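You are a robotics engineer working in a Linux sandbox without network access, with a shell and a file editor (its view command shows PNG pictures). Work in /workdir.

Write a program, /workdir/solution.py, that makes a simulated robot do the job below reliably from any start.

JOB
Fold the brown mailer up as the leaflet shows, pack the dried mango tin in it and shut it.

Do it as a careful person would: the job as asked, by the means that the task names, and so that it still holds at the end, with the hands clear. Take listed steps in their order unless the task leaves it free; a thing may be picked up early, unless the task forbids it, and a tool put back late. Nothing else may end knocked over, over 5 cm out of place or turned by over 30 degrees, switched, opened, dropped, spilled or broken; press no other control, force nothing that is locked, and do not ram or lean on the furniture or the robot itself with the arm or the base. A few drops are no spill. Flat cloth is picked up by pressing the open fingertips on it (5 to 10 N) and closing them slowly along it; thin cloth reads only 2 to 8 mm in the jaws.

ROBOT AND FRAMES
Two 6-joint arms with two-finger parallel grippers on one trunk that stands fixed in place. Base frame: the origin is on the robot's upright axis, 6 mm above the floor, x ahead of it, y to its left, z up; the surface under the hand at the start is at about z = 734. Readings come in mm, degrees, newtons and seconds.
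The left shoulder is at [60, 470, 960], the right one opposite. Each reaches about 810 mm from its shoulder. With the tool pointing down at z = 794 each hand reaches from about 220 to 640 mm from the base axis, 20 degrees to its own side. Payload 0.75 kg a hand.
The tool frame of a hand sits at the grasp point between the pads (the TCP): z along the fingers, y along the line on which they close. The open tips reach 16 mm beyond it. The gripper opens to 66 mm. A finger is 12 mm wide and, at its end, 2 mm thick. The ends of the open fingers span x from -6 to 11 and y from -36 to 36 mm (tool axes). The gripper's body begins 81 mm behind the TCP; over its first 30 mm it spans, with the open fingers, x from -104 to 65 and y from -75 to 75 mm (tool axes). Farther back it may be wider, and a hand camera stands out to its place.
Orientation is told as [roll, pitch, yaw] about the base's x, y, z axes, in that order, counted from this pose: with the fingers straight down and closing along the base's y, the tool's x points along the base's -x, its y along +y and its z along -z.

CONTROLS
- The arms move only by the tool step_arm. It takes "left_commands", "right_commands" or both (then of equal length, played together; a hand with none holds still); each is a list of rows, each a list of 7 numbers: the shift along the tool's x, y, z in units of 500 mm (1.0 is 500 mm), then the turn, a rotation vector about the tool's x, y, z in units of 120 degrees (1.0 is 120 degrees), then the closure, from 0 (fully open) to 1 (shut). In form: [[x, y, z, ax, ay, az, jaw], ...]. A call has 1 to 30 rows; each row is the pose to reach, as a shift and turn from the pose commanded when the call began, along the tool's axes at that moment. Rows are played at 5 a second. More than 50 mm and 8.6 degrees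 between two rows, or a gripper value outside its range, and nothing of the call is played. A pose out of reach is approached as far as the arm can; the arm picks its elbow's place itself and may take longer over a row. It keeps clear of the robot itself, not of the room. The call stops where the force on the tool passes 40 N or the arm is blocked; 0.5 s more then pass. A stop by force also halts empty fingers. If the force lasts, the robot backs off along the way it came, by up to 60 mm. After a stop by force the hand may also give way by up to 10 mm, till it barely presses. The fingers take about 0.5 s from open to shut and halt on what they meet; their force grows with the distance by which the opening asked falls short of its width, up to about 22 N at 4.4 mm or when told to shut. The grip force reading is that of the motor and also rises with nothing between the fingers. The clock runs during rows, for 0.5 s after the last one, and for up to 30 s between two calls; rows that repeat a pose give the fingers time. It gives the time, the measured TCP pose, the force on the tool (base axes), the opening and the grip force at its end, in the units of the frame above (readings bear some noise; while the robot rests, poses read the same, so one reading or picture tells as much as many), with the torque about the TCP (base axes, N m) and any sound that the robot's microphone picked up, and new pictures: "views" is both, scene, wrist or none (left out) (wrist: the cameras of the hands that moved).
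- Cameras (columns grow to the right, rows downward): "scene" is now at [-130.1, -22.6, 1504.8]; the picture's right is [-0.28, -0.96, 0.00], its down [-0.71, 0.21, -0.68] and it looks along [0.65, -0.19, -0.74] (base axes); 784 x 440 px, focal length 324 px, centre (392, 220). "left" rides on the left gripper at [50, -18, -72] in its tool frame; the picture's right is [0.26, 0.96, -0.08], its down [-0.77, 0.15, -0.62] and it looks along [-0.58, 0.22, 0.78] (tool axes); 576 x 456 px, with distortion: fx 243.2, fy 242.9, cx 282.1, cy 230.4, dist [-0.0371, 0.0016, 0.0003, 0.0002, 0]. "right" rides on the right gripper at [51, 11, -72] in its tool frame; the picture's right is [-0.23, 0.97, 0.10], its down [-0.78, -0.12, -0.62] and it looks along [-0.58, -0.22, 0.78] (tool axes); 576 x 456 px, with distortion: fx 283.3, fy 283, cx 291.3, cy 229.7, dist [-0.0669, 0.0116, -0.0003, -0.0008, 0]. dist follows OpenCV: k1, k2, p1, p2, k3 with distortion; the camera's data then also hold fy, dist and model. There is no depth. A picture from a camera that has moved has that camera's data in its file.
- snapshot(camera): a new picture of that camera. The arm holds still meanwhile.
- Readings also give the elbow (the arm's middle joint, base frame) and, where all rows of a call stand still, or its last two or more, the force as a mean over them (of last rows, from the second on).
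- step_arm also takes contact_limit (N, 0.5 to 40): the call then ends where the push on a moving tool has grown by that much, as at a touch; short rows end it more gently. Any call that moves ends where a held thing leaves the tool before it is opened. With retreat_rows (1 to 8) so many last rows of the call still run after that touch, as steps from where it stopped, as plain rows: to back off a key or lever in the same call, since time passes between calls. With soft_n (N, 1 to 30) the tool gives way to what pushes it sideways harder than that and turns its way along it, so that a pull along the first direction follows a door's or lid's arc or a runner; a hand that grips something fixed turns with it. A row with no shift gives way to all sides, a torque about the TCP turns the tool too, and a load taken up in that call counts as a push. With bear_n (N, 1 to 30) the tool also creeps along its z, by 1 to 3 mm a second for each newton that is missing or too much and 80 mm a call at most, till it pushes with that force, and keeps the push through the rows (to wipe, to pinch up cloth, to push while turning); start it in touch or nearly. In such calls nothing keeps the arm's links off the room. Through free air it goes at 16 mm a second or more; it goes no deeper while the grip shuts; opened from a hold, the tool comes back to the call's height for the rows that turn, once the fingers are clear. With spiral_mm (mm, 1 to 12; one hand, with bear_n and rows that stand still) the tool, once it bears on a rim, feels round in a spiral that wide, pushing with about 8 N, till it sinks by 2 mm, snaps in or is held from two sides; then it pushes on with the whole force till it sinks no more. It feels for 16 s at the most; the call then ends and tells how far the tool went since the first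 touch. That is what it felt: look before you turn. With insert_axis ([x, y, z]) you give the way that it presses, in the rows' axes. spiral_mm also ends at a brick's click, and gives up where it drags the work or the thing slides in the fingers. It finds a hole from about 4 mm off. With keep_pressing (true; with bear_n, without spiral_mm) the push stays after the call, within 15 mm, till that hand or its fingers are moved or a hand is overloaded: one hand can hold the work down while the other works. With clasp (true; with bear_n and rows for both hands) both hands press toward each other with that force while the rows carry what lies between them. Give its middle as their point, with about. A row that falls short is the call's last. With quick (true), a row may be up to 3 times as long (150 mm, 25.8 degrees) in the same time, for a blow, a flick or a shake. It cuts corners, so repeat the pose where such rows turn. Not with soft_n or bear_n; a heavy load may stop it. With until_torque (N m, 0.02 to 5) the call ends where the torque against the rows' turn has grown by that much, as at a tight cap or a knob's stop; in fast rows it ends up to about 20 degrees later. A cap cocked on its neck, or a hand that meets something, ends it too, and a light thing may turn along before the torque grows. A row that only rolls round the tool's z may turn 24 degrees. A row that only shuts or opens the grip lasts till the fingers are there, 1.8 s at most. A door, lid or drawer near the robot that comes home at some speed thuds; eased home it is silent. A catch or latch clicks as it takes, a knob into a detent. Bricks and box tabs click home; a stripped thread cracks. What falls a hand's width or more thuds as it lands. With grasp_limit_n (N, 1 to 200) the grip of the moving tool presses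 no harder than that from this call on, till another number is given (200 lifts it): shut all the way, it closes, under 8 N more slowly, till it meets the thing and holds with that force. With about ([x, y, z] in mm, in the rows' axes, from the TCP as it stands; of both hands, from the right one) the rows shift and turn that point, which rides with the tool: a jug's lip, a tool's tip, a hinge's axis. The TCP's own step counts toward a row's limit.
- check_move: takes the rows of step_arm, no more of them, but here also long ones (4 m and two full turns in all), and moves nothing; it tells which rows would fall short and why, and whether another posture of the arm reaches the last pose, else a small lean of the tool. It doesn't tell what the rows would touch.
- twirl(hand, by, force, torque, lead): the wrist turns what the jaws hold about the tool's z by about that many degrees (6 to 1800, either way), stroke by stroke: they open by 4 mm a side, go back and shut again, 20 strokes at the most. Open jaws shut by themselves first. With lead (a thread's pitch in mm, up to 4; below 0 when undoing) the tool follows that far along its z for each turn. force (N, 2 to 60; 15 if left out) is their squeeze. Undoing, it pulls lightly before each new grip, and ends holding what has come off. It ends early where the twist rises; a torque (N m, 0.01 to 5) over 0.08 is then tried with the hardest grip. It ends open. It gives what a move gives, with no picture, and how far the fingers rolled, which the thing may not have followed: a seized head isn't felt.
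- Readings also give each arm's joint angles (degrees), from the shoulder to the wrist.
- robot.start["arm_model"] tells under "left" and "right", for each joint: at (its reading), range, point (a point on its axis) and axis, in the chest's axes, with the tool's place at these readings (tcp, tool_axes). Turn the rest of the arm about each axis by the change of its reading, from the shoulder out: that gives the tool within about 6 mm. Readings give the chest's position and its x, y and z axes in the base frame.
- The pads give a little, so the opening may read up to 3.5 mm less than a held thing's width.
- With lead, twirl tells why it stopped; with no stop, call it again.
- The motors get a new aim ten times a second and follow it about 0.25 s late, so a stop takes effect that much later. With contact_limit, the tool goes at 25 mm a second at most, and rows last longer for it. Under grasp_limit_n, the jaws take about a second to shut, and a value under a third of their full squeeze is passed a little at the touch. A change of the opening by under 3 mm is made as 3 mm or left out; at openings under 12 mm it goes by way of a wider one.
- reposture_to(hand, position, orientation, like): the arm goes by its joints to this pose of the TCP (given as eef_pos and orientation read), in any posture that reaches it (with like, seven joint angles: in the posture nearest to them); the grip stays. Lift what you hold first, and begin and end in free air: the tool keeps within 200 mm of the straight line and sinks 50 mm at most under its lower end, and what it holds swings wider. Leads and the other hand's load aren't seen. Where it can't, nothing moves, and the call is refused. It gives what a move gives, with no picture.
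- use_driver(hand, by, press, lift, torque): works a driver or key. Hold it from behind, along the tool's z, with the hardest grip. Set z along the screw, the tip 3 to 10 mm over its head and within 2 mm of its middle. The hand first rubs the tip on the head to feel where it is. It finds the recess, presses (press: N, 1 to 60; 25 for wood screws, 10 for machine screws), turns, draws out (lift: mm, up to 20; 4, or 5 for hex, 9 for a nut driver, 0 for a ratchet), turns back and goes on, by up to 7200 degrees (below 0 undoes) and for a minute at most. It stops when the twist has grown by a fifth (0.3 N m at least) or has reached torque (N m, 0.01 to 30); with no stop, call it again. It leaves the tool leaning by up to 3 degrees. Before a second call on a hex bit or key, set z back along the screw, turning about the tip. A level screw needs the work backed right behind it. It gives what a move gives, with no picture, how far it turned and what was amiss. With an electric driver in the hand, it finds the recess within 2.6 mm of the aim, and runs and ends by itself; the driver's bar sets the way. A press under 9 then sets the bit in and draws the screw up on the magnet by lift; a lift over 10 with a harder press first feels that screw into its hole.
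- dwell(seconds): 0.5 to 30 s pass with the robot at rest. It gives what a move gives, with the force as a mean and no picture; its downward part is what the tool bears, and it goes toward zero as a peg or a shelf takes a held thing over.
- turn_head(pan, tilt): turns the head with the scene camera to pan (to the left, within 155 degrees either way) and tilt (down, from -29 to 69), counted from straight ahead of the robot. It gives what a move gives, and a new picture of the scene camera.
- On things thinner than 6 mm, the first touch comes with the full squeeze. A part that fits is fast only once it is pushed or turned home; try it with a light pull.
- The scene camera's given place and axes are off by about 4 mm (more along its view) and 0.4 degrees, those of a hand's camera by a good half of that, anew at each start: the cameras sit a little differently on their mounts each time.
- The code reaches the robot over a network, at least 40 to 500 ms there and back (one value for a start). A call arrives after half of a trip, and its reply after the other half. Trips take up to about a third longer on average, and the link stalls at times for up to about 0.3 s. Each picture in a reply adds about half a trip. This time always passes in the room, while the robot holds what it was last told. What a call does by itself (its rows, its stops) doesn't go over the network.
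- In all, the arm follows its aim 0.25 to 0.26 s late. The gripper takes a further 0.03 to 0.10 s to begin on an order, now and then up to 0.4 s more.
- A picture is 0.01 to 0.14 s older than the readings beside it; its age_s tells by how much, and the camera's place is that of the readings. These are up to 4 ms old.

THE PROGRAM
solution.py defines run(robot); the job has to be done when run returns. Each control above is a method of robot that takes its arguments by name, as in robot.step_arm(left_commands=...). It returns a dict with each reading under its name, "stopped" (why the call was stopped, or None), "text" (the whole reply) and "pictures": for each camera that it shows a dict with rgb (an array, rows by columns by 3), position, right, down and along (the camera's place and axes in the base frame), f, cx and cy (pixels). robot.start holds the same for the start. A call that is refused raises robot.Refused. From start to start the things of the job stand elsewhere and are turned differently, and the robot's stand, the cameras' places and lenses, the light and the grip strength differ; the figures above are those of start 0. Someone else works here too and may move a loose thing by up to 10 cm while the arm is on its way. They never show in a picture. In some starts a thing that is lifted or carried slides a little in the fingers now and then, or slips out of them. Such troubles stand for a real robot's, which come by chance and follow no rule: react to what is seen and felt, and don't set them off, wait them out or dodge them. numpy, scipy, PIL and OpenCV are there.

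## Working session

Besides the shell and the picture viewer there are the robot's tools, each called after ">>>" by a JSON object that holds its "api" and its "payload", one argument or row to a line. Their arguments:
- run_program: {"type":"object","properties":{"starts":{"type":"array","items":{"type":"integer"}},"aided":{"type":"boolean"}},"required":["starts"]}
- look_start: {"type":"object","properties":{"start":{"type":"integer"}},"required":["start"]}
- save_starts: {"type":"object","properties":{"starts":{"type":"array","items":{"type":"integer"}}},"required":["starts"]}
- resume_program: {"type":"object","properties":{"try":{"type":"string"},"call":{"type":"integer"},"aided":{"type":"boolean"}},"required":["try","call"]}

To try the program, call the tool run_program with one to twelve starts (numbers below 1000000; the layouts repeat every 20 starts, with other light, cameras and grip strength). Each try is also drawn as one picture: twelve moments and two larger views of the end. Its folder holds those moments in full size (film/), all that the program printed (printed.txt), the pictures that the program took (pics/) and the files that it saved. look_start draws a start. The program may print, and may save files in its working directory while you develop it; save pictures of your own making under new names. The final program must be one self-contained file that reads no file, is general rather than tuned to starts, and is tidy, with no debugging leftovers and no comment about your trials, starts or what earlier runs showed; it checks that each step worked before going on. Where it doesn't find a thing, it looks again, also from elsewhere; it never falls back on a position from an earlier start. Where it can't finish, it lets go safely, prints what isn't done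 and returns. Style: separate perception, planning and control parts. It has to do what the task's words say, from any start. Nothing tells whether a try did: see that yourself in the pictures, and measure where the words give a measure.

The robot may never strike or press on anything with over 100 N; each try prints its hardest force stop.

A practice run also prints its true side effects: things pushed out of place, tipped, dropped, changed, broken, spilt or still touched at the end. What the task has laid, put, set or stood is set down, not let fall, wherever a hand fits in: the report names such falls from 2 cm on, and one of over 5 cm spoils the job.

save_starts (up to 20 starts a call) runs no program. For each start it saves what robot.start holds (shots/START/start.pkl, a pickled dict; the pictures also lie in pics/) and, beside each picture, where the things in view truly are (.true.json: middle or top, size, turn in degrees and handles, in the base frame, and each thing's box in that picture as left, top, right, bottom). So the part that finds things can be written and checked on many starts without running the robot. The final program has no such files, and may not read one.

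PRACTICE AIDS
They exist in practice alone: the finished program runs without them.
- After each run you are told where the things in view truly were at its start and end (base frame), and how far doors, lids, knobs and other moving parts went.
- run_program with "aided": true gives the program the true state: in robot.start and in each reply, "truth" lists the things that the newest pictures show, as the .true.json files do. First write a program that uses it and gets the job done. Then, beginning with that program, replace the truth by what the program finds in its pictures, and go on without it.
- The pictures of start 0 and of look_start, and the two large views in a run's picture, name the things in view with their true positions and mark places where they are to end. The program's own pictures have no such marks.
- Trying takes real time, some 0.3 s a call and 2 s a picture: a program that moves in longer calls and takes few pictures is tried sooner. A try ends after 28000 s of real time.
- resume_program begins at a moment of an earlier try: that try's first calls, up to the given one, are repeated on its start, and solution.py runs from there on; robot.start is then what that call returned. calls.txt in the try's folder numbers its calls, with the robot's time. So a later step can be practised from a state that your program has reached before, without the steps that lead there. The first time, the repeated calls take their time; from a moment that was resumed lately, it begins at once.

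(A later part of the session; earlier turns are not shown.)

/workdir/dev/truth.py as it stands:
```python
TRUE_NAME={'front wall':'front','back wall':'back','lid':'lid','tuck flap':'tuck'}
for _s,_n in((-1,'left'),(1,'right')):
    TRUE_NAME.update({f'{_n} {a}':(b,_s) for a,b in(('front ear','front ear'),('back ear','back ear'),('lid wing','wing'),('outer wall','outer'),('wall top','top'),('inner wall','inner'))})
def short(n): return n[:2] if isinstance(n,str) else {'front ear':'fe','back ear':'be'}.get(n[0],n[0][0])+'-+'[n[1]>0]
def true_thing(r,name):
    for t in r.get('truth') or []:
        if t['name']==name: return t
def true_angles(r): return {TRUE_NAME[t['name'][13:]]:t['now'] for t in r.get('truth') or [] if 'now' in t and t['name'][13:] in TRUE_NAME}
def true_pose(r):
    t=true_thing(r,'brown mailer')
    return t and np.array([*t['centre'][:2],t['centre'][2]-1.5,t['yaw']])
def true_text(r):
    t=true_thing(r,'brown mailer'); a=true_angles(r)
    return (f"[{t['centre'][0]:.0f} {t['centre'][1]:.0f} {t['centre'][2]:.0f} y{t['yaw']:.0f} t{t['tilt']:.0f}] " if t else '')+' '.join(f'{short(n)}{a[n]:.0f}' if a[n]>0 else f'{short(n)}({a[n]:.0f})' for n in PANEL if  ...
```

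```bash
cd /workdir && ls src dev && wc -l src/*.py && cat dev/harness.py && cat dev/mk.sh dev/full.py
```

```text
dev:
base0.py
brief.py
camu.py
crop.py
ctl0.py
drops.py
e_back.py
e_side.py
exp0.py
fits.pkl
full.py
grasps.py
harness.py
kin0.py
last.sh
lib.py
maps.py
meanimg.py
mk.sh
model0.py
mont.py
outline.py
over.py
parks.py
pics.py
pre_side.py
resid.py
seg.sh
show.py
slips.py
st.py
steps.sh
sub.py
survey.py
t1.py
t10.py
t11.py
t12.py
t13.py
t14.py
t15.py
t16.py
t2.py
t20.py
t21.py
t3.py
t4.py
t5.py
t6.py
t7.py
t8.py
t9.py
tin_in.py
tineval.py
tinset.py
tinshow.py
tinview.py
tr.py
truth.py
variants.py

src:
10_base.py
20_mailer.py
30_arm.py
40_belief.py
45_find.py
47_eyes.py
50_plan.py
55_choose.py
60_control.py
70_job.py
80_run.py
    74 src/10_base.py
   155 src/20_mailer.py
    92 src/30_arm.py
   334 src/40_belief.py
   243 src/45_find.py
    71 src/47_eyes.py
   282 src/50_plan.py
   312 src/55_choose.py
   183 src/60_control.py
   502 src/70_job.py
    12 src/80_run.py
  2260 total
# ---------------- development harness (not part of the final program)
import pickle,os,sys,traceback,time
from copy import deepcopy
class Tap:
    verbose=False
    def __init__(s,robot,n=0): s._r=robot; s.start=robot.start; s.Refused=robot.Refused; s.n=n; s.log={}; s.keep(robot.start); s.job=None
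    def keep(s,r): s.last=r; s.log[s.n]={**{k:v for k,v in r.items() if k not in('pictures','arm_model')},'v2':1,'v3':1,'pics':list(r.get('pictures') or [])}
    def snap(s):
        j=s.job
        if j:
            b=dict(j.belief.__dict__); b['P']=b['P'].copy(); b['x']=b['x'].copy(); b['last_tip']=dict(b['last_tip']); b['site']=b['site'] and b['site'].__dict__
            s.log[s.n]['state']=(b,{h:deepcopy(d.__dict__) for h,d in j.arms.drives.items()},{k:(('M',v.state) if isinstance(v,Mailer) else ('V',deepcopy(v))) for k,v in j.__dict__.items() if k not in('robot','belief','arms','eyes','plan') and not callable(v)})
    def __getattr__(s,name):
        def f(**k):
            s.snap(); quiet=k.get('views')
            if Tap.verbose>=2 and name=='step_arm' and not quiet: k['views']='scene' if Tap.verbose==2 else 'both'
            r=getattr(s._r,name)(**k); s.n+=1; s.keep(r); s.log[s.n]['call']=(name,k)
            for l in r['text'].split('\n'):
                if any(w in l for w in('sound','heard','leant','out of reach','stopped','click')): print('   !',s.n,l[:170])
            if Tap.verbose and name=='step_arm' and not quiet:
                j=s.job; m=j.mailer
                def one(h):
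                    p,R=j.belief.true_pose(h,read_joints(r,h)); w=r[h+'_width']; I=lambda v:','.join(str(int(round(x))) for x in v)
                    e=(p-j.belief.true_pose(h,s.aims[h])[0])@m.axes if h in s.__dict__.get('aims',{}) else 0*p
                    return f"{h[0]}({I(m.local(p+SIDE[h]*R[:,1]*w/2))})e({I(e)})w{w:.0f} F({I(np.array(r[h+'_wrist_force'])@m.axes)})"
                note(*[one(h) for h in HANDS if h+'_commands' in k ])
            return r
        return f
TAP=None
_rows=Drive.rows
def _rw(self,steps):
    if TAP and len(steps): TAP.__dict__.setdefault('aims',{})[self.hand]=steps[-1][0]
    return _rows(self,steps)
Drive.rows=_rw
def note(*a):
    print(f"#{TAP.n} {TAP.last['time']:.0f}s",*a,'|',true_text(TAP.last))
def belief_text(m): return f"[{m.origin[0]:.0f} {m.origin[1]:.0f} {m.origin[2]+1.5:.0f} y{wrap(m.yaw):.0f}] "+' '.join(f'{short(n)}{m[n]:.0f}' if m[n]>0 else f'{short(n)}({m[n]:.0f})' for n in list(PANEL)[1:] if abs(m[n])>2)
_track=Eyes.track
def _tr(self,*a,**k):
    try: f=_track(self,*a,**k)
    except Setback as e: note('LOOK FAILED',e); raise
    note(f'look q{f.quality:.2f}',belief_text(self.belief.mailer)); return f
Eyes.track=_tr
_att=Job.attempt
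def _at(self,step):
    print(f'STEP #{TAP.n} {TAP.last["time"]:.0f}s {step.name}'); _att(self,step)
    m=self.mailer; a=true_angles(TAP.last)
    print('  =>',true_text(TAP.last) if a else belief_text(m),'WRONG '*any(abs(m[n]-a[n])>9 for n in a)+' '.join(f'{short(n)}{m[n]:.0f}' for n in a if abs(m[n]-a[n])>9))
Job.attempt=_at
def restore(j,log,n):
    b,_,o=log[n]['state']; d=log[n-(0 if 'v2' in log[n] else 1)]['state'][1]; j.belief.__dict__.update(deepcopy(b))
    if b['site']: j.belief.site=Site.__new__(Site); j.belief.site.__dict__.update(b['site'])
    for h in HANDS:
        j.arms.drives[h].__dict__.update(d[h])
        if 'v3' not in log[n]: dr=j.arms.drives[h]; dr.assume(dr.q+JOINT_SAG+JOINT_FRICTION*dr.sense+dr.load)
        if log[n]['stopped'] and 'v2' not in log[n]: j.arms.drives[h].anchor(log[n])
    for k,(t,v) in o.items(): setattr(j,k,Mailer(v) if t=='M' else v)
def run(robot):
    global TAP
    np.set_printoptions(suppress=True,precision=1,linewidth=200)
    TAP=Tap(robot,RESUME[1] if RESUME else 0)
    try:
        j=TAP.job=Job(TAP)
        if RESUME: restore(j,pickle.load(open(f'/workdir/runs/{RESUME[0]}/log.pkl','rb')),RESUME[1])
        main(j)
    except Exception: print(''.join(l+'\n' for l in traceback.format_exc().split('\n')[4:] if '^^' not in l))
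    TAP.snap(); pickle.dump(TAP.log,open('log.pkl','wb')); print(' '*2500)
#!/bin/bash
# usage: mk.sh [run call] < experiment
cd /workdir/dev; (cat ../src/*.py truth.py harness.py; if [ -n "$1" ]; then echo "RESUME=('$1',$2)"; else echo RESUME=None; fi; cat -) > ../solution.py; python3 -c "exec(open('../solution.py').read())"
ATTEMPTS=8
def main(j):
    if not RESUME: j.survey()
    j.complete()
    print('\nSTEP END',[s.name for s in j.undone()])
```

```bash
cd /workdir && cat src/70_job.py src/80_run.py
```

```text
# ======================================================================================
# The job
# ======================================================================================
class Job:
    def __init__(self, robot):
        self.robot, self.belief = robot, Belief()
        self.arms, self.eyes, self.plan = Arms(robot, self.belief), Eyes(self.belief), Planner(self.belief)
        self.locked, self.parked, self.crosswise = set(), False, None

    @property
    def mailer(self):
        return self.belief.mailer

    def look(self, outcome=None):
        return self.eyes.track(self.arms.pictures(), outcome or {})

    def travel(self, goals, mailer=None):
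        routes = {}
        for hand, goal in goals.items():
            other = OTHER[hand]
            obstacles = [body(other, goals.get(other, self.arms.aim(other))), self.plan.tin_points(), (mailer or self.mailer).surface()]
            poses = self.plan.route(hand, self.arms.aim(hand), goal, np.vstack(obstacles))
            routes[hand] = [(self.arms.joints(hand, pose), pose.gap) for pose in poses]
        self.arms.swing(routes)

    def make_way(self, hand, poses):
        """Send the other hand to rest if this one would come near it in these poses."""
        other = OTHER[hand]
        if min(SIDE[hand] * (pose.p - self.arms.aim(other).p)[1] for pose in poses) < 165:
            self.travel({other: rest_pose(other)})

    def follow(self, paths, **options):
        """Move along paths that are given in the mailer's frame."""
        mailer = self.mailer
        self.arms.move({hand: [in_world(pose, mailer) for pose in path] for hand, path in paths.items()}, **options)

    def approach(self, poses):
        before = self.mailer
        self.travel({hand: in_world(pose, before) for hand, pose in poses.items()})
        self.look()
        if norm((self.mailer.state - before.state)[:4] * [1, 1, 0, 3]) > 20:
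            raise Setback('the mailer has been moved')

    def touch_down(self, poses):
        self.approach({hand: shifted(pose, HOVER * Z) for hand, pose in poses.items()})
        self.arms.land({hand: in_world(pose, self.mailer) for hand, pose in poses.items()})
        self.follow({hand: [pose._replace(push=pose.push / 2), pose] for hand, pose in poses.items()})

    def lift_off(self, hands, height=HOVER):
        self.arms.move({hand: [shifted(self.arms.aim(hand), rise * Z) for rise in (2, height)] for hand in hands})

    def search(self, find):
        """With the hands drawn back, look from one viewpoint after another till find succeeds on the pictures."""
        for k, (pan, tilt, ahead) in enumerate(VIEWPOINTS, 1):
            self.travel({hand: shifted(rest_pose(hand), ahead * X) for hand in HANDS})
            self.robot.turn_head(pan=pan, tilt=tilt)
            try:
                return find(self.arms.pictures())
            except Setback:
                if k == len(VIEWPOINTS):
                    raise
            finally:
                if pan:
                    self.robot.turn_head(pan=0, tilt=VIEWPOINTS[0][1])

    def survey(self):
        for hand in HANDS:
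            find_fingers(View(hand, self.robot.start, self.belief), self.belief, self.robot.start)
        self.search(self.eyes.survey)
        self.crosswise = self.plan.crosswise_station()

    def find_tin(self):
        if not self.eyes.finds_tin_at_tray(self.eyes.views(self.arms.pictures())):
            self.search(self.eyes.locate_tin)

    def pick_tin(self, hand, flip, lean, goal):
        place = self.belief.tin
        self.make_way(hand, [tin_grip(hand, spot, self.belief.x[2], lean) for spot in (place, goal)])
        self.travel({hand: shifted(tin_grip(hand, place + flip * Z, self.belief.x[2], lean), 60 * Z)})
        for height in (54, 49, 44):
            self.eyes.locate_tin(self.arms.pictures())
            if self.belief.tin is None or norm(miss := wrap(self.belief.tin - place, np.array([1e4, 1e4, 180]))) > 30:
                raise Setback('the tin has been moved')
            self.belief.tin = place = place + miss
            grip = tin_grip(hand, place + flip * Z, self.belief.x[2], lean)
            self.arms.move({hand: [shifted(grip, height * Z)]})
            if norm(miss) < 4:
                break
        self.grasp_tin(hand, grip)
        if place[0] < TIN_CLEAR_OF_DECK - 8:
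            self.draw_tin_out(hand, shifted(self.arms.aim(hand), (TIN_CLEAR_OF_DECK - place[0]) * X))

    def grasp_tin(self, hand, grip):
        """Centre the open jaws just over the tin, which they clear by little; come down and shut them."""
        self.belief.tin, aim, across = None, grip, grip.R[:, 1]
        for height in (38, 36, 34, 32):
            self.arms.move({hand: [shifted(aim, -height * grip.R[:, 2])]}, stride=6)
            lag = (self.arms.actual(hand).p - grip.p) @ across
            aim = shifted(aim, -.8 * lag * across)
            if abs(lag) < 1.2:
                break
        self.arms.move({hand: [aim]}, stride=6)
        if self.arms.actual(hand).p[2] > grip.p[2] + 8:
            raise Setback('a finger came down on the tin')
        self.arms.move({hand: [aim._replace(gap=0)]}, pause=2)
        if not self.holds_tin(hand):
            raise Setback('the tin is not in the fingers')

    def draw_tin_out(self, hand, pose):
        """Slide the tin from under the robot's deck before it is lifted; wag it if it sticks."""
        for force, wag in [(3, 0), (7, 8)] + [(9, -12), (9, 16)] * 5:
            self.arms.move({hand: [Pose(pose.p + wag * Y, about(Z, wag) @ pose.R, 0, force * (X - Z / 2))]}, stride=6)
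            if self.arms.actual(hand).p[0] > pose.p[0] - 8:
                return
        raise Setback('the tin is stuck under the deck')

    def holds_tin(self, hand):
        return self.arms.aim(hand).gap < 50 < self.arms.actual(hand).gap < 60

    def park_tin(self):
        place = self.plan.parking([(self.crosswise, crosswise_trials)] + self.plan.lengthwise_stations())
        self.parked = place is None
        if self.parked:
            return
        _, hand, flip, lean = self.plan.tin_grips([self.belief.tin, place])
        self.pick_tin(hand, flip, lean, place)
        down = tin_grip(hand, place + flip * Z, self.belief.x[2], lean)._replace(gap=0)
        self.carry(hand, self.plan.detour(hand, shifted(self.arms.aim(hand), 16 * Z), shifted(down, 16 * Z)), stride=20)
        self.set_tin_down(hand, down)
        self.belief.tin, self.parked = place, True

    def set_tin_down(self, hand, pose):
        self.arms.move({hand: [pose._replace(push=-6 * Z)]}, stride=6)
        self.arms.move({hand: [pose._replace(gap=OPEN)]}, pause=2)
        self.arms.move({hand: [shifted(self.arms.aim(hand), 50 * Z)]}, stride=12)

    def drag_blank(self):
        spots, states = self.plan.drag(self.crosswise)
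        own = self.mailer.unplaced()
        self.touch_down({hand: Pose(spot, self.mailer.axes.T @ drag_pose(hand, own, spot).R, 0, -12 * Z)
                         for hand, spot in spots.items()})
        self.arms.move(drag_paths(spots, [self.mailer.placed(*state.origin[:2], state.yaw) for state in states]), stride=15)
        self.belief.reset([0, 1, 3], states[-1].place, [8, 8, 4])
        self.lift_off(spots)

    def work(self, hand, path, holder, **options):
        self.follow({hand: path, OTHER[hand]: braced(holder, path)}, **options)

    def prise_lid(self):
        """With the other hand holding the blank down, prise the flat lid up so that it stays off the table."""
        hand = hand_at(self.mailer, Y)
        for attempt, (lean, force) in enumerate(((18, 8), (22, 8), (14, 9), (20, 10))):
            slide, lift, leave = prise_paths(hand, lean, force)
            if attempt:
                self.touch_down({hand: slide[0]})
                holder = in_mailer(self.arms.aim(OTHER[hand]), self.mailer)
            else:
                holder = self.plan.holder(OTHER[hand], [(0, 10)], [self.mailer], slide + lift[-1:])
                self.touch_down({hand: slide[0], OTHER[hand]: holder})
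            for path, stride in ((slide[1:], 3), (lift, 10), (leave, 25)):
                self.work(hand, path, holder, stride=stride)
            self.belief.loosen(5, 2)
            self.look(LID_UP)
            if lid_height(self.mailer) > LID_CLEAR:
                break
        self.lift_off(HANDS)

    def bend_lid(self):
        """Bend the lid up by its tuck, which is creased or juts out beyond the table."""
        hand = hand_at(self.mailer, Y)
        path = bending_path(hand, self.mailer, *((186, -9) if self.mailer['tuck'] < 30 else (148, 3)))
        holder = self.plan.holder(OTHER[hand], [(0, 10)], [self.mailer], path)
        self.travel({hand: in_world(shifted(path[0], 25 * Z), self.mailer)})
        self.touch_down({OTHER[hand]: holder})
        self.work(hand, path, holder, stride=6)
        self.lift_off([OTHER[hand]])

    def crease_tuck(self):
        flat = self.mailer.bent({'back': 0, 'lid': 0})
        hinge = Hinge(flat, 'tuck', 0)
        hand = hand_at(self.mailer, Y)
        fold = fold_path(hand, hinge, 33, 25, 125, gap=40)
        holder = self.plan.holder(OTHER[hand], [LID_MIDDLE[:2]], [flat.bent({'tuck': 125})], fold[::2])
        self.approach({hand: spatula(hand, Y, hinge.at(65, 15)), OTHER[hand]: shifted(holder, 50 * Z)})
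        self.follow({hand: [spatula(hand, Y, hinge.at(radius, 0) + 7 * Z) for radius in (60, 32)]}, stride=12)
        self.follow({OTHER[hand]: [shifted(holder, 0), holder]}, stride=10)
        self.work(hand, fold, holder, stride=4)
        self.work(hand, [spatula(hand, Y, hinge.at(33, 80, 2)), spatula(hand, Y, hinge.at(70, 25))], holder)
        self.lift_off([OTHER[hand]], 50)

    def raise_walls(self):
        hinges = [Hinge(FLAT, name, 24) for name in ('front', 'back')]
        (front, back), (a, b) = hinges, [hand_at(self.mailer, hinge.out) for hinge in hinges]
        if self.mailer['back'] < 40:
            path = [spatula(a, -Y, front.at(radius, 0) + 3 * Z) for radius in (68, 46)] + fold_path(a, front, 45, 12, 26, gap=OPEN)
            path += fold_path(a, front, 41, 45, 130, gap=40) + overfold_path(a, front)[:1]
            holder = self.plan.holder(b, [(24, 18)], [self.mailer.bent({'front': angle}) for angle in (90, 140)], path[::2])
            self.travel({a: in_world(shifted(path[0], 12 * Z), self.mailer)})
            seesaw = self.plan.holder(b, [(24, 128)], [self.mailer], path[:1])
            self.touch_down({b: seesaw})
            self.follow({a: path[:2]}, stride=6)
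            self.follow({b: [shifted(seesaw, 30 * Z), shifted(holder, HOVER * Z), shifted(holder, 0), holder]}, stride=12)
            self.work(a, path[2:], holder, stride=3.5)
            self.belief.expect({'front': EARS_TOUCH}, 3)
            self.lift_off([b])
            path = chain_path(b, self.mailer)
            self.travel({b: in_world(shifted(path[0], HOVER * Z), self.mailer)})
            self.follow({b: path}, stride=10)
            self.belief.expect({'front': 141, 'back': 98, 'lid': 10}, 4.5)
            self.belief.expect({('front ear', side): -12 for side in (-1, 1)}, 4.5)
            self.belief.loosen(8, 3)
            self.look()
            self.follow({b: fold_path(b, back, WALL_RADIUS, 100, EARS_TOUCH)}, stride=3.5)
        else:
            self.approach({hand: spatula(hand, hinge.out, hinge.at(110, 15), AJAR) for hand, hinge in zip((a, b), hinges)})
            self.follow({hand: fold_path(hand, hinge, WALL_RADIUS, 60, EARS_TOUCH) for hand, hinge in zip((a, b), hinges)}, stride=3.5)
        self.follow({hand: overfold_path(hand, hinge) for hand, hinge in zip((a, b), hinges)}, stride=2, pause=8)
        self.follow({hand: [spatula(hand, hinge.out, hinge.at(radius, angle, 3), AJAR) for radius, angle in ((37, 125), (37, 90), (60, 35), (110, 20))]
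                     for hand, hinge in zip((a, b), hinges)})

    def pinch_front(self, hand, lean):
        self.approach({hand: shifted(wall_pinch(hand, self.mailer, lean), 45 * Z)._replace(gap=40)})
        pinch = wall_pinch(hand, self.mailer, lean)
        self.follow({hand: [pinch._replace(gap=40), pinch]}, stride=10, pause=2)
        if not .5 < self.arms.actual(hand).gap < 6:
            raise Setback('the front wall is not in the fingers')
        return pinch

    def place_tray(self, goal):
        """Slide and turn the mailer by its front wall."""
        def grips(hand, lean):
            pinch, start = wall_pinch(hand, self.mailer, lean), self.mailer
            return [in_world(pinch, start.placed(*(start.origin + (goal.origin - start.origin) * share)[:2],
                                                 start.yaw + wrap(goal.yaw - start.yaw) * share))
                    for share in np.linspace(0, 1, 7)]

        hand, lean = min(product(HANDS, (10, 0, 20, -10)), key=lambda way: self.plan.effort(way[0], grips(*way)))
        self.make_way(hand, grips(hand, lean))
        self.pinch_front(hand, lean)
        path = grips(hand, lean)
        self.arms.move({hand: path + [path[-1]._replace(gap=40)]}, stride=10, twist=4)
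        self.lift_off([hand], 45)
        self.belief.reset([0, 1, 3], goal.place, [8, 8, 4])

    def turn_tray(self):
        self.place_tray(self.plan.station(self.mailer.placed(0, 0, -90), partial(ear_trials, EARS[0]), self.plan.tin_points())[1])

    def fold_ear(self, ear):
        hand = hand_at(self.mailer, ear[1] * X)
        path = ear_path(hand, self.mailer, ear)
        holder = self.plan.holder(OTHER[hand], [(-25 * ear[1], -10)], [self.mailer], path[-3:])
        self.travel({hand: in_world(path[0], self.mailer)})
        self.touch_down({OTHER[hand]: holder})
        self.work(hand, ear_path(hand, self.mailer, ear)[:-1], holder, stride=5)
        self.work(hand, ear_path(hand, self.mailer, ear)[-1:], holder, stride=10)
        self.lift_off([OTHER[hand]], 60)

    def loosen_side(self, side):
        hand = hand_at(self.mailer, side * X)
        path = loosen_path(hand, side)
        self.travel({hand: in_world(shifted(path[0], 10 * Z), self.mailer)})
        pinch = self.pinch_front(OTHER[hand], 10)
        self.follow({OTHER[hand]: [tilted(pinch, side)], hand: path[:1]}, stride=8)
        self.follow({hand: path[1:2]}, stride=10)
        self.follow({OTHER[hand]: [pinch, pinch._replace(push=-HOLD * Z)], hand: path[1:3]}, stride=8)
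        self.work(hand, path[3:], pinch._replace(push=-HOLD * Z), stride=6)
        self.follow({OTHER[hand]: [pinch, pinch._replace(gap=40)]})
        self.lift_off([OTHER[hand]], 45)

    def roll_side(self, side):
        hand = hand_at(self.mailer, side * X)
        other = OTHER[hand]
        self.approach({hand: shifted(standing_path(hand, self.mailer, side)[0], 10 * Z),
                       other: clamp_path(other, self.mailer, -side)[0]})
        *clamp, firm, easy, free, away = [in_world(pose, self.mailer) for pose in clamp_path(other, self.mailer, -side)]
        self.arms.move({other: clamp + [firm]}, stride=5)
        self.belief.loosen(5, 4)
        self.look({'back': 91})
        tip, roll, rock, stroke, leave = rolling_paths(hand, side)
        self.arms.clicks = 0
        self.work(hand, standing_path(hand, self.mailer, side), in_mailer(firm, self.mailer), stride=7)
        self.work(hand, tip, in_mailer(firm, self.mailer), stride=4, twist=3)
        self.arms.move({other: [easy]})
        self.belief.expect({('front ear', side): 89, ('back ear', side): 89}, 1.5)
        self.belief.expect({('outer', side): 87, ('top', side): 76, ('inner', side): self.mailer['inner', side] + 8}, 4.5)
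        self.belief.loosen(10, 7)
        self.look()
        for path in (roll, rock, rock):
            self.work(hand, path, in_mailer(easy, self.mailer), stride=4, twist=3, pause=2)
            if closed := 7 < self.arms.actual(hand).gap < 11:
                break
        if closed:
            self.follow({hand: stroke}, stride=1.5, grasp_limit_n=10)
            self.follow({hand: stroke[-1:]}, pause=3, grasp_limit_n=6)
        self.arms.move({other: [free, away, shifted(away, 40 * SIDE[other] * Y)]}, stride=12)
        if not closed:
            raise Setback('the side wall does not close round its ears')
        self.follow({hand: leave}, stride=10, grasp_limit_n=200)

    def seat_side(self, side):
        hand = hand_at(self.mailer, side * X)
        path = seat_path(hand, side)
        self.approach({hand: path[0]})
        self.follow({hand: path}, stride=6, pause=6)
        self.lift_off([hand])
        if not self.arms.clicks:
            raise Setback('the tabs do not click into their slots')
        self.locked.add(side)

    def fold_wing(self, side):
        hand = hand_at(self.mailer, side * X)
        landing, holder = prop_path(OTHER[hand], -side)
        self.travel({hand: in_world(shifted(wing_path(hand, self.mailer, side)[0][0], 15 * side * X), self.mailer)})
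        self.touch_down({OTHER[hand]: landing})
        self.follow({OTHER[hand]: [holder]}, twist=3)
        self.belief.expect({'lid': min(self.mailer['lid'], -20)}, 4.5)
        self.look()
        sweep, leave = wing_path(hand, self.mailer, side)
        self.work(hand, sweep, holder, stride=5)
        self.work(hand, leave, holder, stride=12)
        self.follow({OTHER[hand]: [landing]}, twist=4)
        self.lift_off([OTHER[hand]], 65)

    def carry(self, hand, path, **options):
        self.follow({hand: path}, laden=True, **options)
        if not self.holds_tin(hand):
            raise Setback('the tin has slipped from the fingers')

    def pack_tin(self):
        box = self.mailer.place
        (_, hand, flip, lean), way = min((self.plan.tin_grips([self.belief.tin, box + way * Z]), way) for way in (0, 180))
        self.pick_tin(hand, flip, lean, box)
        held = shifted(self.arms.aim(hand), 16 * Z)
        path = packing_path(tray_grip(hand, self.mailer, way + flip, lean), np.sign(self.mailer.local(held.p)[0]))
        self.put_tin_in(hand, self.plan.detour(hand, held, in_world(path[0], self.mailer)) + path[1:2], path)

    def straighten_tin(self):
        """Take the tin from where it has come to lie in or on the tray, and put it in properly."""
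        pose, self.belief.tin_at_tray = self.belief.tin_at_tray, None
        hand, grip = self.plan.packing_grip(pose)
        take = stray_grip(grip, pose)
        above = Pose(take.p - 50 * take.R[:, 2], about(X, 9) @ take.R, OPEN)
        self.make_way(hand, [in_world(take, self.mailer)])
        self.approach({hand: above})
        self.grasp_tin(hand, in_world(take, self.mailer))
        self.put_tin_in(hand, [Pose(take.p + 60 * Z, above.R, 0)], packing_path(grip, -SIDE[hand]))

    def nudge_tin(self):
        """Slide the tin off the wall while the other hand holds the tray."""
        pose, self.belief.tin_at_tray = self.belief.tin_at_tray, None
        side = 1 if pose[0] > 0 else -1
        hand = hand_at(self.mailer, side * X)
        clamp, path = clamp_path(OTHER[hand], self.mailer, -side)[:3], nudging_path(hand, pose)
        self.approach({hand: shifted(path[0], 45 * Z), OTHER[hand]: clamp[0]})
        self.follow({OTHER[hand]: clamp}, stride=8)
        self.follow({hand: [shifted(path[0], 0)] + path}, stride=5, pause=3)
        self.follow({hand: [shifted(path[1], 45 * Z)], OTHER[hand]: clamp[::-1]}, stride=10)

    def put_tin_in(self, hand, way, path):
        """Carry the tin this way to above the tray and down the path; if that fails, set it down beside the tray."""
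        try:
            self.carry(hand, way + path[2:3], stride=20)
            self.belief.tin_aloft = in_world(carried(path[2], path[-1]), self.mailer)
            self.look()
            self.carry(hand, path[2:], stride=8)
            if self.arms.actual(hand).p[2] > self.mailer.world(path[-1].p)[2] + 15:
                raise Setback('the tin does not go down into the tray')
        except Setback:
            if 50 < self.arms.actual(hand).gap < 60:
                inside = abs(self.mailer.local(self.arms.actual(hand).p)[0]) < 30
                self.carry(hand, path[2 * inside:0:-1] + path[1::-1], stride=12)
                self.set_tin_down(hand, shifted(self.arms.aim(hand), -16 * Z))
            raise
        finally:
            self.belief.tin_aloft = None
        self.follow({hand: [path[-1]._replace(gap=63, push=0 * Z)]}, pause=2)
        self.follow({hand: [pose._replace(gap=63) for pose in path[-2:0:-1]]}, stride=12)

    def shut_lid(self):
        hand = min(HANDS, key=lambda hand: self.plan.effort(hand, [in_world(pose, self.mailer) for pose in shutting_path(hand, self.mailer)]))
        self.approach({hand: shutting_path(hand, self.mailer)[0]})
        path = shutting_path(hand, self.mailer)
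        self.follow({hand: path[:-2]}, stride=4, twist=3)
        self.belief.loosen(4, 2)
        self.look({'lid': max(self.mailer['lid'], 45), 'tuck': 122})
        if self.mailer['lid'] < 30 or self.mailer['tuck'] < 100:
            raise Setback('the lid does not follow the fingers')
        self.follow({hand: path[-3:] + pressing_path(hand)}, stride=4, twist=3, pause=8)
        self.lift_off([hand], 40)

    def blank_lies_straight(self):
        present, best = (self.plan.cramp(state, crosswise_trials(state), NO_POINTS) for state in (self.mailer, self.crosswise))
        miss = remoteness(self.mailer, self.crosswise)
        return miss < 1 or miss < 25 and present < best + (120 if lid_height(self.mailer) > 10 else 15)

    def undone(self):
        """The steps that are still to do, in their order."""
        mailer = self.mailer
        faces_robot = abs(wrap(mailer.yaw + 90)) < 45
        if self.belief.tin is None and self.belief.tin_at_tray is None:
            yield Step('find the tin', self.find_tin)
        if not self.parked:
            yield Step('put the tin aside', self.park_tin)
        if min(mailer['front'], mailer['back']) < (40 if faces_robot else 62):
            if mailer['front'] < 40 and not self.blank_lies_straight():
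                yield Step('lay the blank straight', self.drag_blank)
            if mailer['tuck'] < 30 and mailer['back'] < 30:
                if lid_height(mailer) < LID_CLEAR:
                    yield Step('get the lid off the table', self.bend_lid if self.plan.overhang(mailer) > 0 else self.prise_lid, LID_UP)
                yield Step('crease the tuck', self.crease_tuck, {'tuck': 65})
            elif lid_height(mailer) < 11:
                yield Step('bend the lid up', self.bend_lid, LID_UP)
            yield Step('raise the front and back walls', self.raise_walls, WALLS_UP)
        if not faces_robot:
            yield Step('turn the tray to face the robot', self.turn_tray)
        for ear in EARS:
            if mailer[ear] < 68:
                yield Step(f'fold {called(*ear)} in', partial(self.fold_ear, ear), {ear: 88}, partial(ear_trials, ear))
        for side in sorted({-1, 1} - self.locked):
            name, panels = called('side', side), [('outer', side), ('top', side), ('inner', side)]
            if mailer['outer', side] < 5:
                yield Step(f'get {name} off the table', partial(self.loosen_side, side), dict(zip(panels, (12, 6, 6))),
                           partial(side_trials, side))
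            if mailer['outer', side] < 80:
                yield Step(f'roll {name} over', partial(self.roll_side, side), dict.fromkeys(['back'] + panels, 90),
                           partial(side_trials, side))
            yield Step(f'press {name} home', partial(self.seat_side, side))
        for side in (-1, 1):
            if mailer['wing', side] < 76:
                yield Step(f'fold {called("wing", side)}', partial(self.fold_wing, side), {('wing', side): 88},
                           partial(wing_trials, side))
        if self.belief.tin_at_tray is None:
            yield Step('pack the tin', self.pack_tin, trials=lid_trials)
        elif not lies_packed(self.belief.tin_at_tray):
            yield Step('lay the tin straight in the tray', self.nudge_tin if lies_against_wall(self.belief.tin_at_tray) else self.straighten_tin)
        if mailer['lid'] < 85:
            yield Step('shut the lid', self.shut_lid, {'lid': 91, 'tuck': 89})

    def back_off(self):
        """Let go, and draw the fingers out the way they point."""
        for hand in HANDS:
            pose = self.arms.actual(hand)
            if pose.p[2] < self.belief.x[2] + 135:
                free = pose._replace(gap=OPEN if pose.gap > 1 else 0)
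                with suppress(Setback):
                    self.arms.move({hand: [free, shifted(free, 15 * Z - 50 * pose.R[:, 2])]}, stride=12, grasp_limit_n=200)

    def inspect(self, outcome):
        hoped = self.mailer.bent(outcome)
        focus = hoped.world(BLANK_MIDDLE * (hoped['back'] < 40)) * [1, .7, 1]
        for _ in range(3):
            try:
                self.travel({hand: watch_pose(hand, focus) for hand in HANDS}, hoped)
                break
            except Setback:
                self.back_off()
        self.belief.loosen(4, 2, 3)
        for side in self.locked:
            self.belief.expect(locked_side(side), .3)
        try:
            self.look(outcome)
        except Setback:
            self.belief.loosen(10, 5, 8)
            self.search(partial(self.eyes.track, outcome=outcome))

    def complete(self):
        tries = Counter()
        while step := next(self.undone(), None):
            tries[step.name] += 1
            if tries[step.name] > ATTEMPTS:
                return
            self.attempt(step)

    def attempt(self, step):
        if step.trials and (goal := self.plan.roomier_station(step.trials)):
            self.attempt(Step(f'make room to {step.name}', partial(self.place_tray, goal)))
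        try:
            step.action()
        except Setback as setback:
            print(f'Trying to {step.name}: {setback}.')
            self.back_off()
        self.inspect(step.outcome)


ATTEMPTS = 12
VIEWPOINTS = [(0, 52, 0), (-25, 48, 90), (25, 48, -30), (0, 60, 160)]
LID_CLEAR = 17.
Step = namedtuple('Step', 'name action outcome trials', defaults=({}, None))


def lid_height(mailer):
    return Hinge(mailer, 'tuck', 0).centre[2]


def locked_side(side):
    return dict.fromkeys(['front', 'back'] + [(name, side) for name in ('front ear', 'back ear', 'outer', 'top', 'inner')], 90)


def called(part, side):
    return f'the {"left" if side < 0 else "right"} {part}'


def run(robot):
    job = Job(robot)
    try:
        job.survey()
        job.complete()
    except Setback as setback:
        print(f'Giving up: {setback}.')
        job.back_off()
    with suppress(Setback):
        job.travel({hand: rest_pose(hand) for hand in HANDS})
    undone = [step.name for step in job.undone()] if job.belief.site else ['find the mailer, and all that follows']
    print('Not done: ' + '; '.join(undone) + '.' if undone else 'The mailer is folded, packed and shut.')
```

```bash
cd /workdir && python3 - <<'E'
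s=open('dev/harness.py').read()
s=s.replace("b['site']=b['site'] and b['site'].__dict__","b['site']=b['site'] and b['site'].__dict__; b['tin_aloft']=None")
open('dev/harness.py','w').write(s)
E
dev/mk.sh < dev/full.py; cat dev/brief.py; cat src/47_eyes.py
```

```text
# brief.py K : one line of steps per run, with failures
import sys,glob,re
for d in sorted(glob.glob('/workdir/runs/*'))[-int(sys.argv[1]):]:
    out=[]
    for l in open(d+'/printed.txt'):
        if l.startswith('STEP END'): out.append('\n   END '+l[9:80].strip())
        elif l.startswith('STEP'):
            w=l.split(); out.append(' '+w[1]+''.join(x[:3].capitalize() for x in w[3:] if x not in('the','to','and','in','off','over'))[:9])
        elif l.startswith('Trying'): out.append('[FAIL '+l.split(': ',1)[1].strip().replace('the ','')[:75]+']')
        elif 'LOOK FAILED' in l: out.append('[LOOK]')
        elif 'thud' in l or 'left the tool' in l: out.append('['+l.strip()[:70]+']')
        elif 'WRONG' in l:
            w=[x for x in l.split('WRONG')[1].split() if not re.match(r'[ti][-+]',x)]
            if w: out.append('[WRONG '+' '.join(w)+']')
        elif 'Error' in l or 'Setback' in l or l.startswith(('Giving','Not done','The mailer is')): out.append('\n   '+l.strip()[:200])
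    print('==',d.split('/')[-1],''.join(out))
class Eyes:
    """Keeps the belief up to date from the pictures of all three cameras."""

    def __init__(self, belief):
        self.belief = belief

    def views(self, reply):
        for hand in HANDS:
            self.belief.arrive(hand, read_joints(reply, hand))
        return [View(name, reply, self.belief) for name in ('scene',) + HANDS]

    def survey(self, reply):
        """Find the flat blank, the table, the leaflet and the tin with nothing known before."""
        belief, views = self.belief, self.views(reply)
        x, y, yaw = find_blank(views[0], TABLE_HEIGHT)
        creases = np.zeros(N_MAILER - 4)
        belief.reset(belief.part['mailer'], np.r_[x, y, TABLE_HEIGHT, yaw, creases], np.r_[12, 10, 14, 3, creases + .3])
        for chosen in (views[:1], views):
            fit = Fit(belief, chosen, {})
            fit.refine()
            if fit.quality < .45:
                raise Setback('the flat mailer is not to be seen')
            fit.commit(belief)
        belief.site = Site(views, belief.mailer)
        belief.tin = find_tin(views, belief.mailer, belief.site.free)

    def finds_tin_at_tray(self, views):
        mailer = self.belief.mailer
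        self.belief.tin_at_tray = find_tin_at_tray(views, mailer) if mailer['outer', 1] > 80 else None
        return self.belief.tin_at_tray is not None

    def locate_tin(self, reply):
        """Find the tin at the tray, or else on the table."""
        belief = self.belief
        belief.tin = None
        views = self.views(reply)
        if not self.finds_tin_at_tray(views):
            belief.tin = find_tin(views, belief.mailer, belief.site.free)
            if belief.tin is None:
                raise Setback('the tin is not to be seen')

    def explain(self, views, outcome, share, reach):
        """Fit the mailer on the guess that this share of the outcome came about and it slid no farther than reach."""
        belief = self.belief.twin()
        belief.loosen(reach / 2, reach / 6)
        fit = Fit(belief, views, {name: share * angle + (1 - share) * belief.x[crease(name)] for name, angle in outcome.items()})
        if reach:
            step = np.sqrt(reach * .3)
            fit.slide(np.arange(-reach, reach + 1, step), np.arange(-reach, reach + 1, 1.5 * step) / 3, step * .6)
        fit.refine((.6, .35, .2, .1, 0, 0) if reach else (1, .6, .35, .2, .1, 0, 0))
        changes = [fit.scan(name) for name in outcome if name[0] != 'top' and fit.quality > .35]
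        return fit, not any(changes)

    def track(self, reply, outcome):
        """Find the mailer again and measure the creases that were to be bent to the angles in outcome."""
        views, fits = self.views(reply), []
        for reach in (0, 30, 120):
            for share in (1, 0, .5) if outcome else (1,):
                fit, steady = self.explain(views, outcome, share, reach)
                fits.append((fit.score(fit.arrange()) + 8 * (share == 1), fit))
                if steady and fit.quality > .78:
                    break
            fit = max(fits, key=lambda entry: entry[0])[1]
            if fit.quality > .65:
                break
        if fit.quality < .5:
            raise Setback('the mailer is not where it should be')
        fit.commit(self.belief)
        return fit
```

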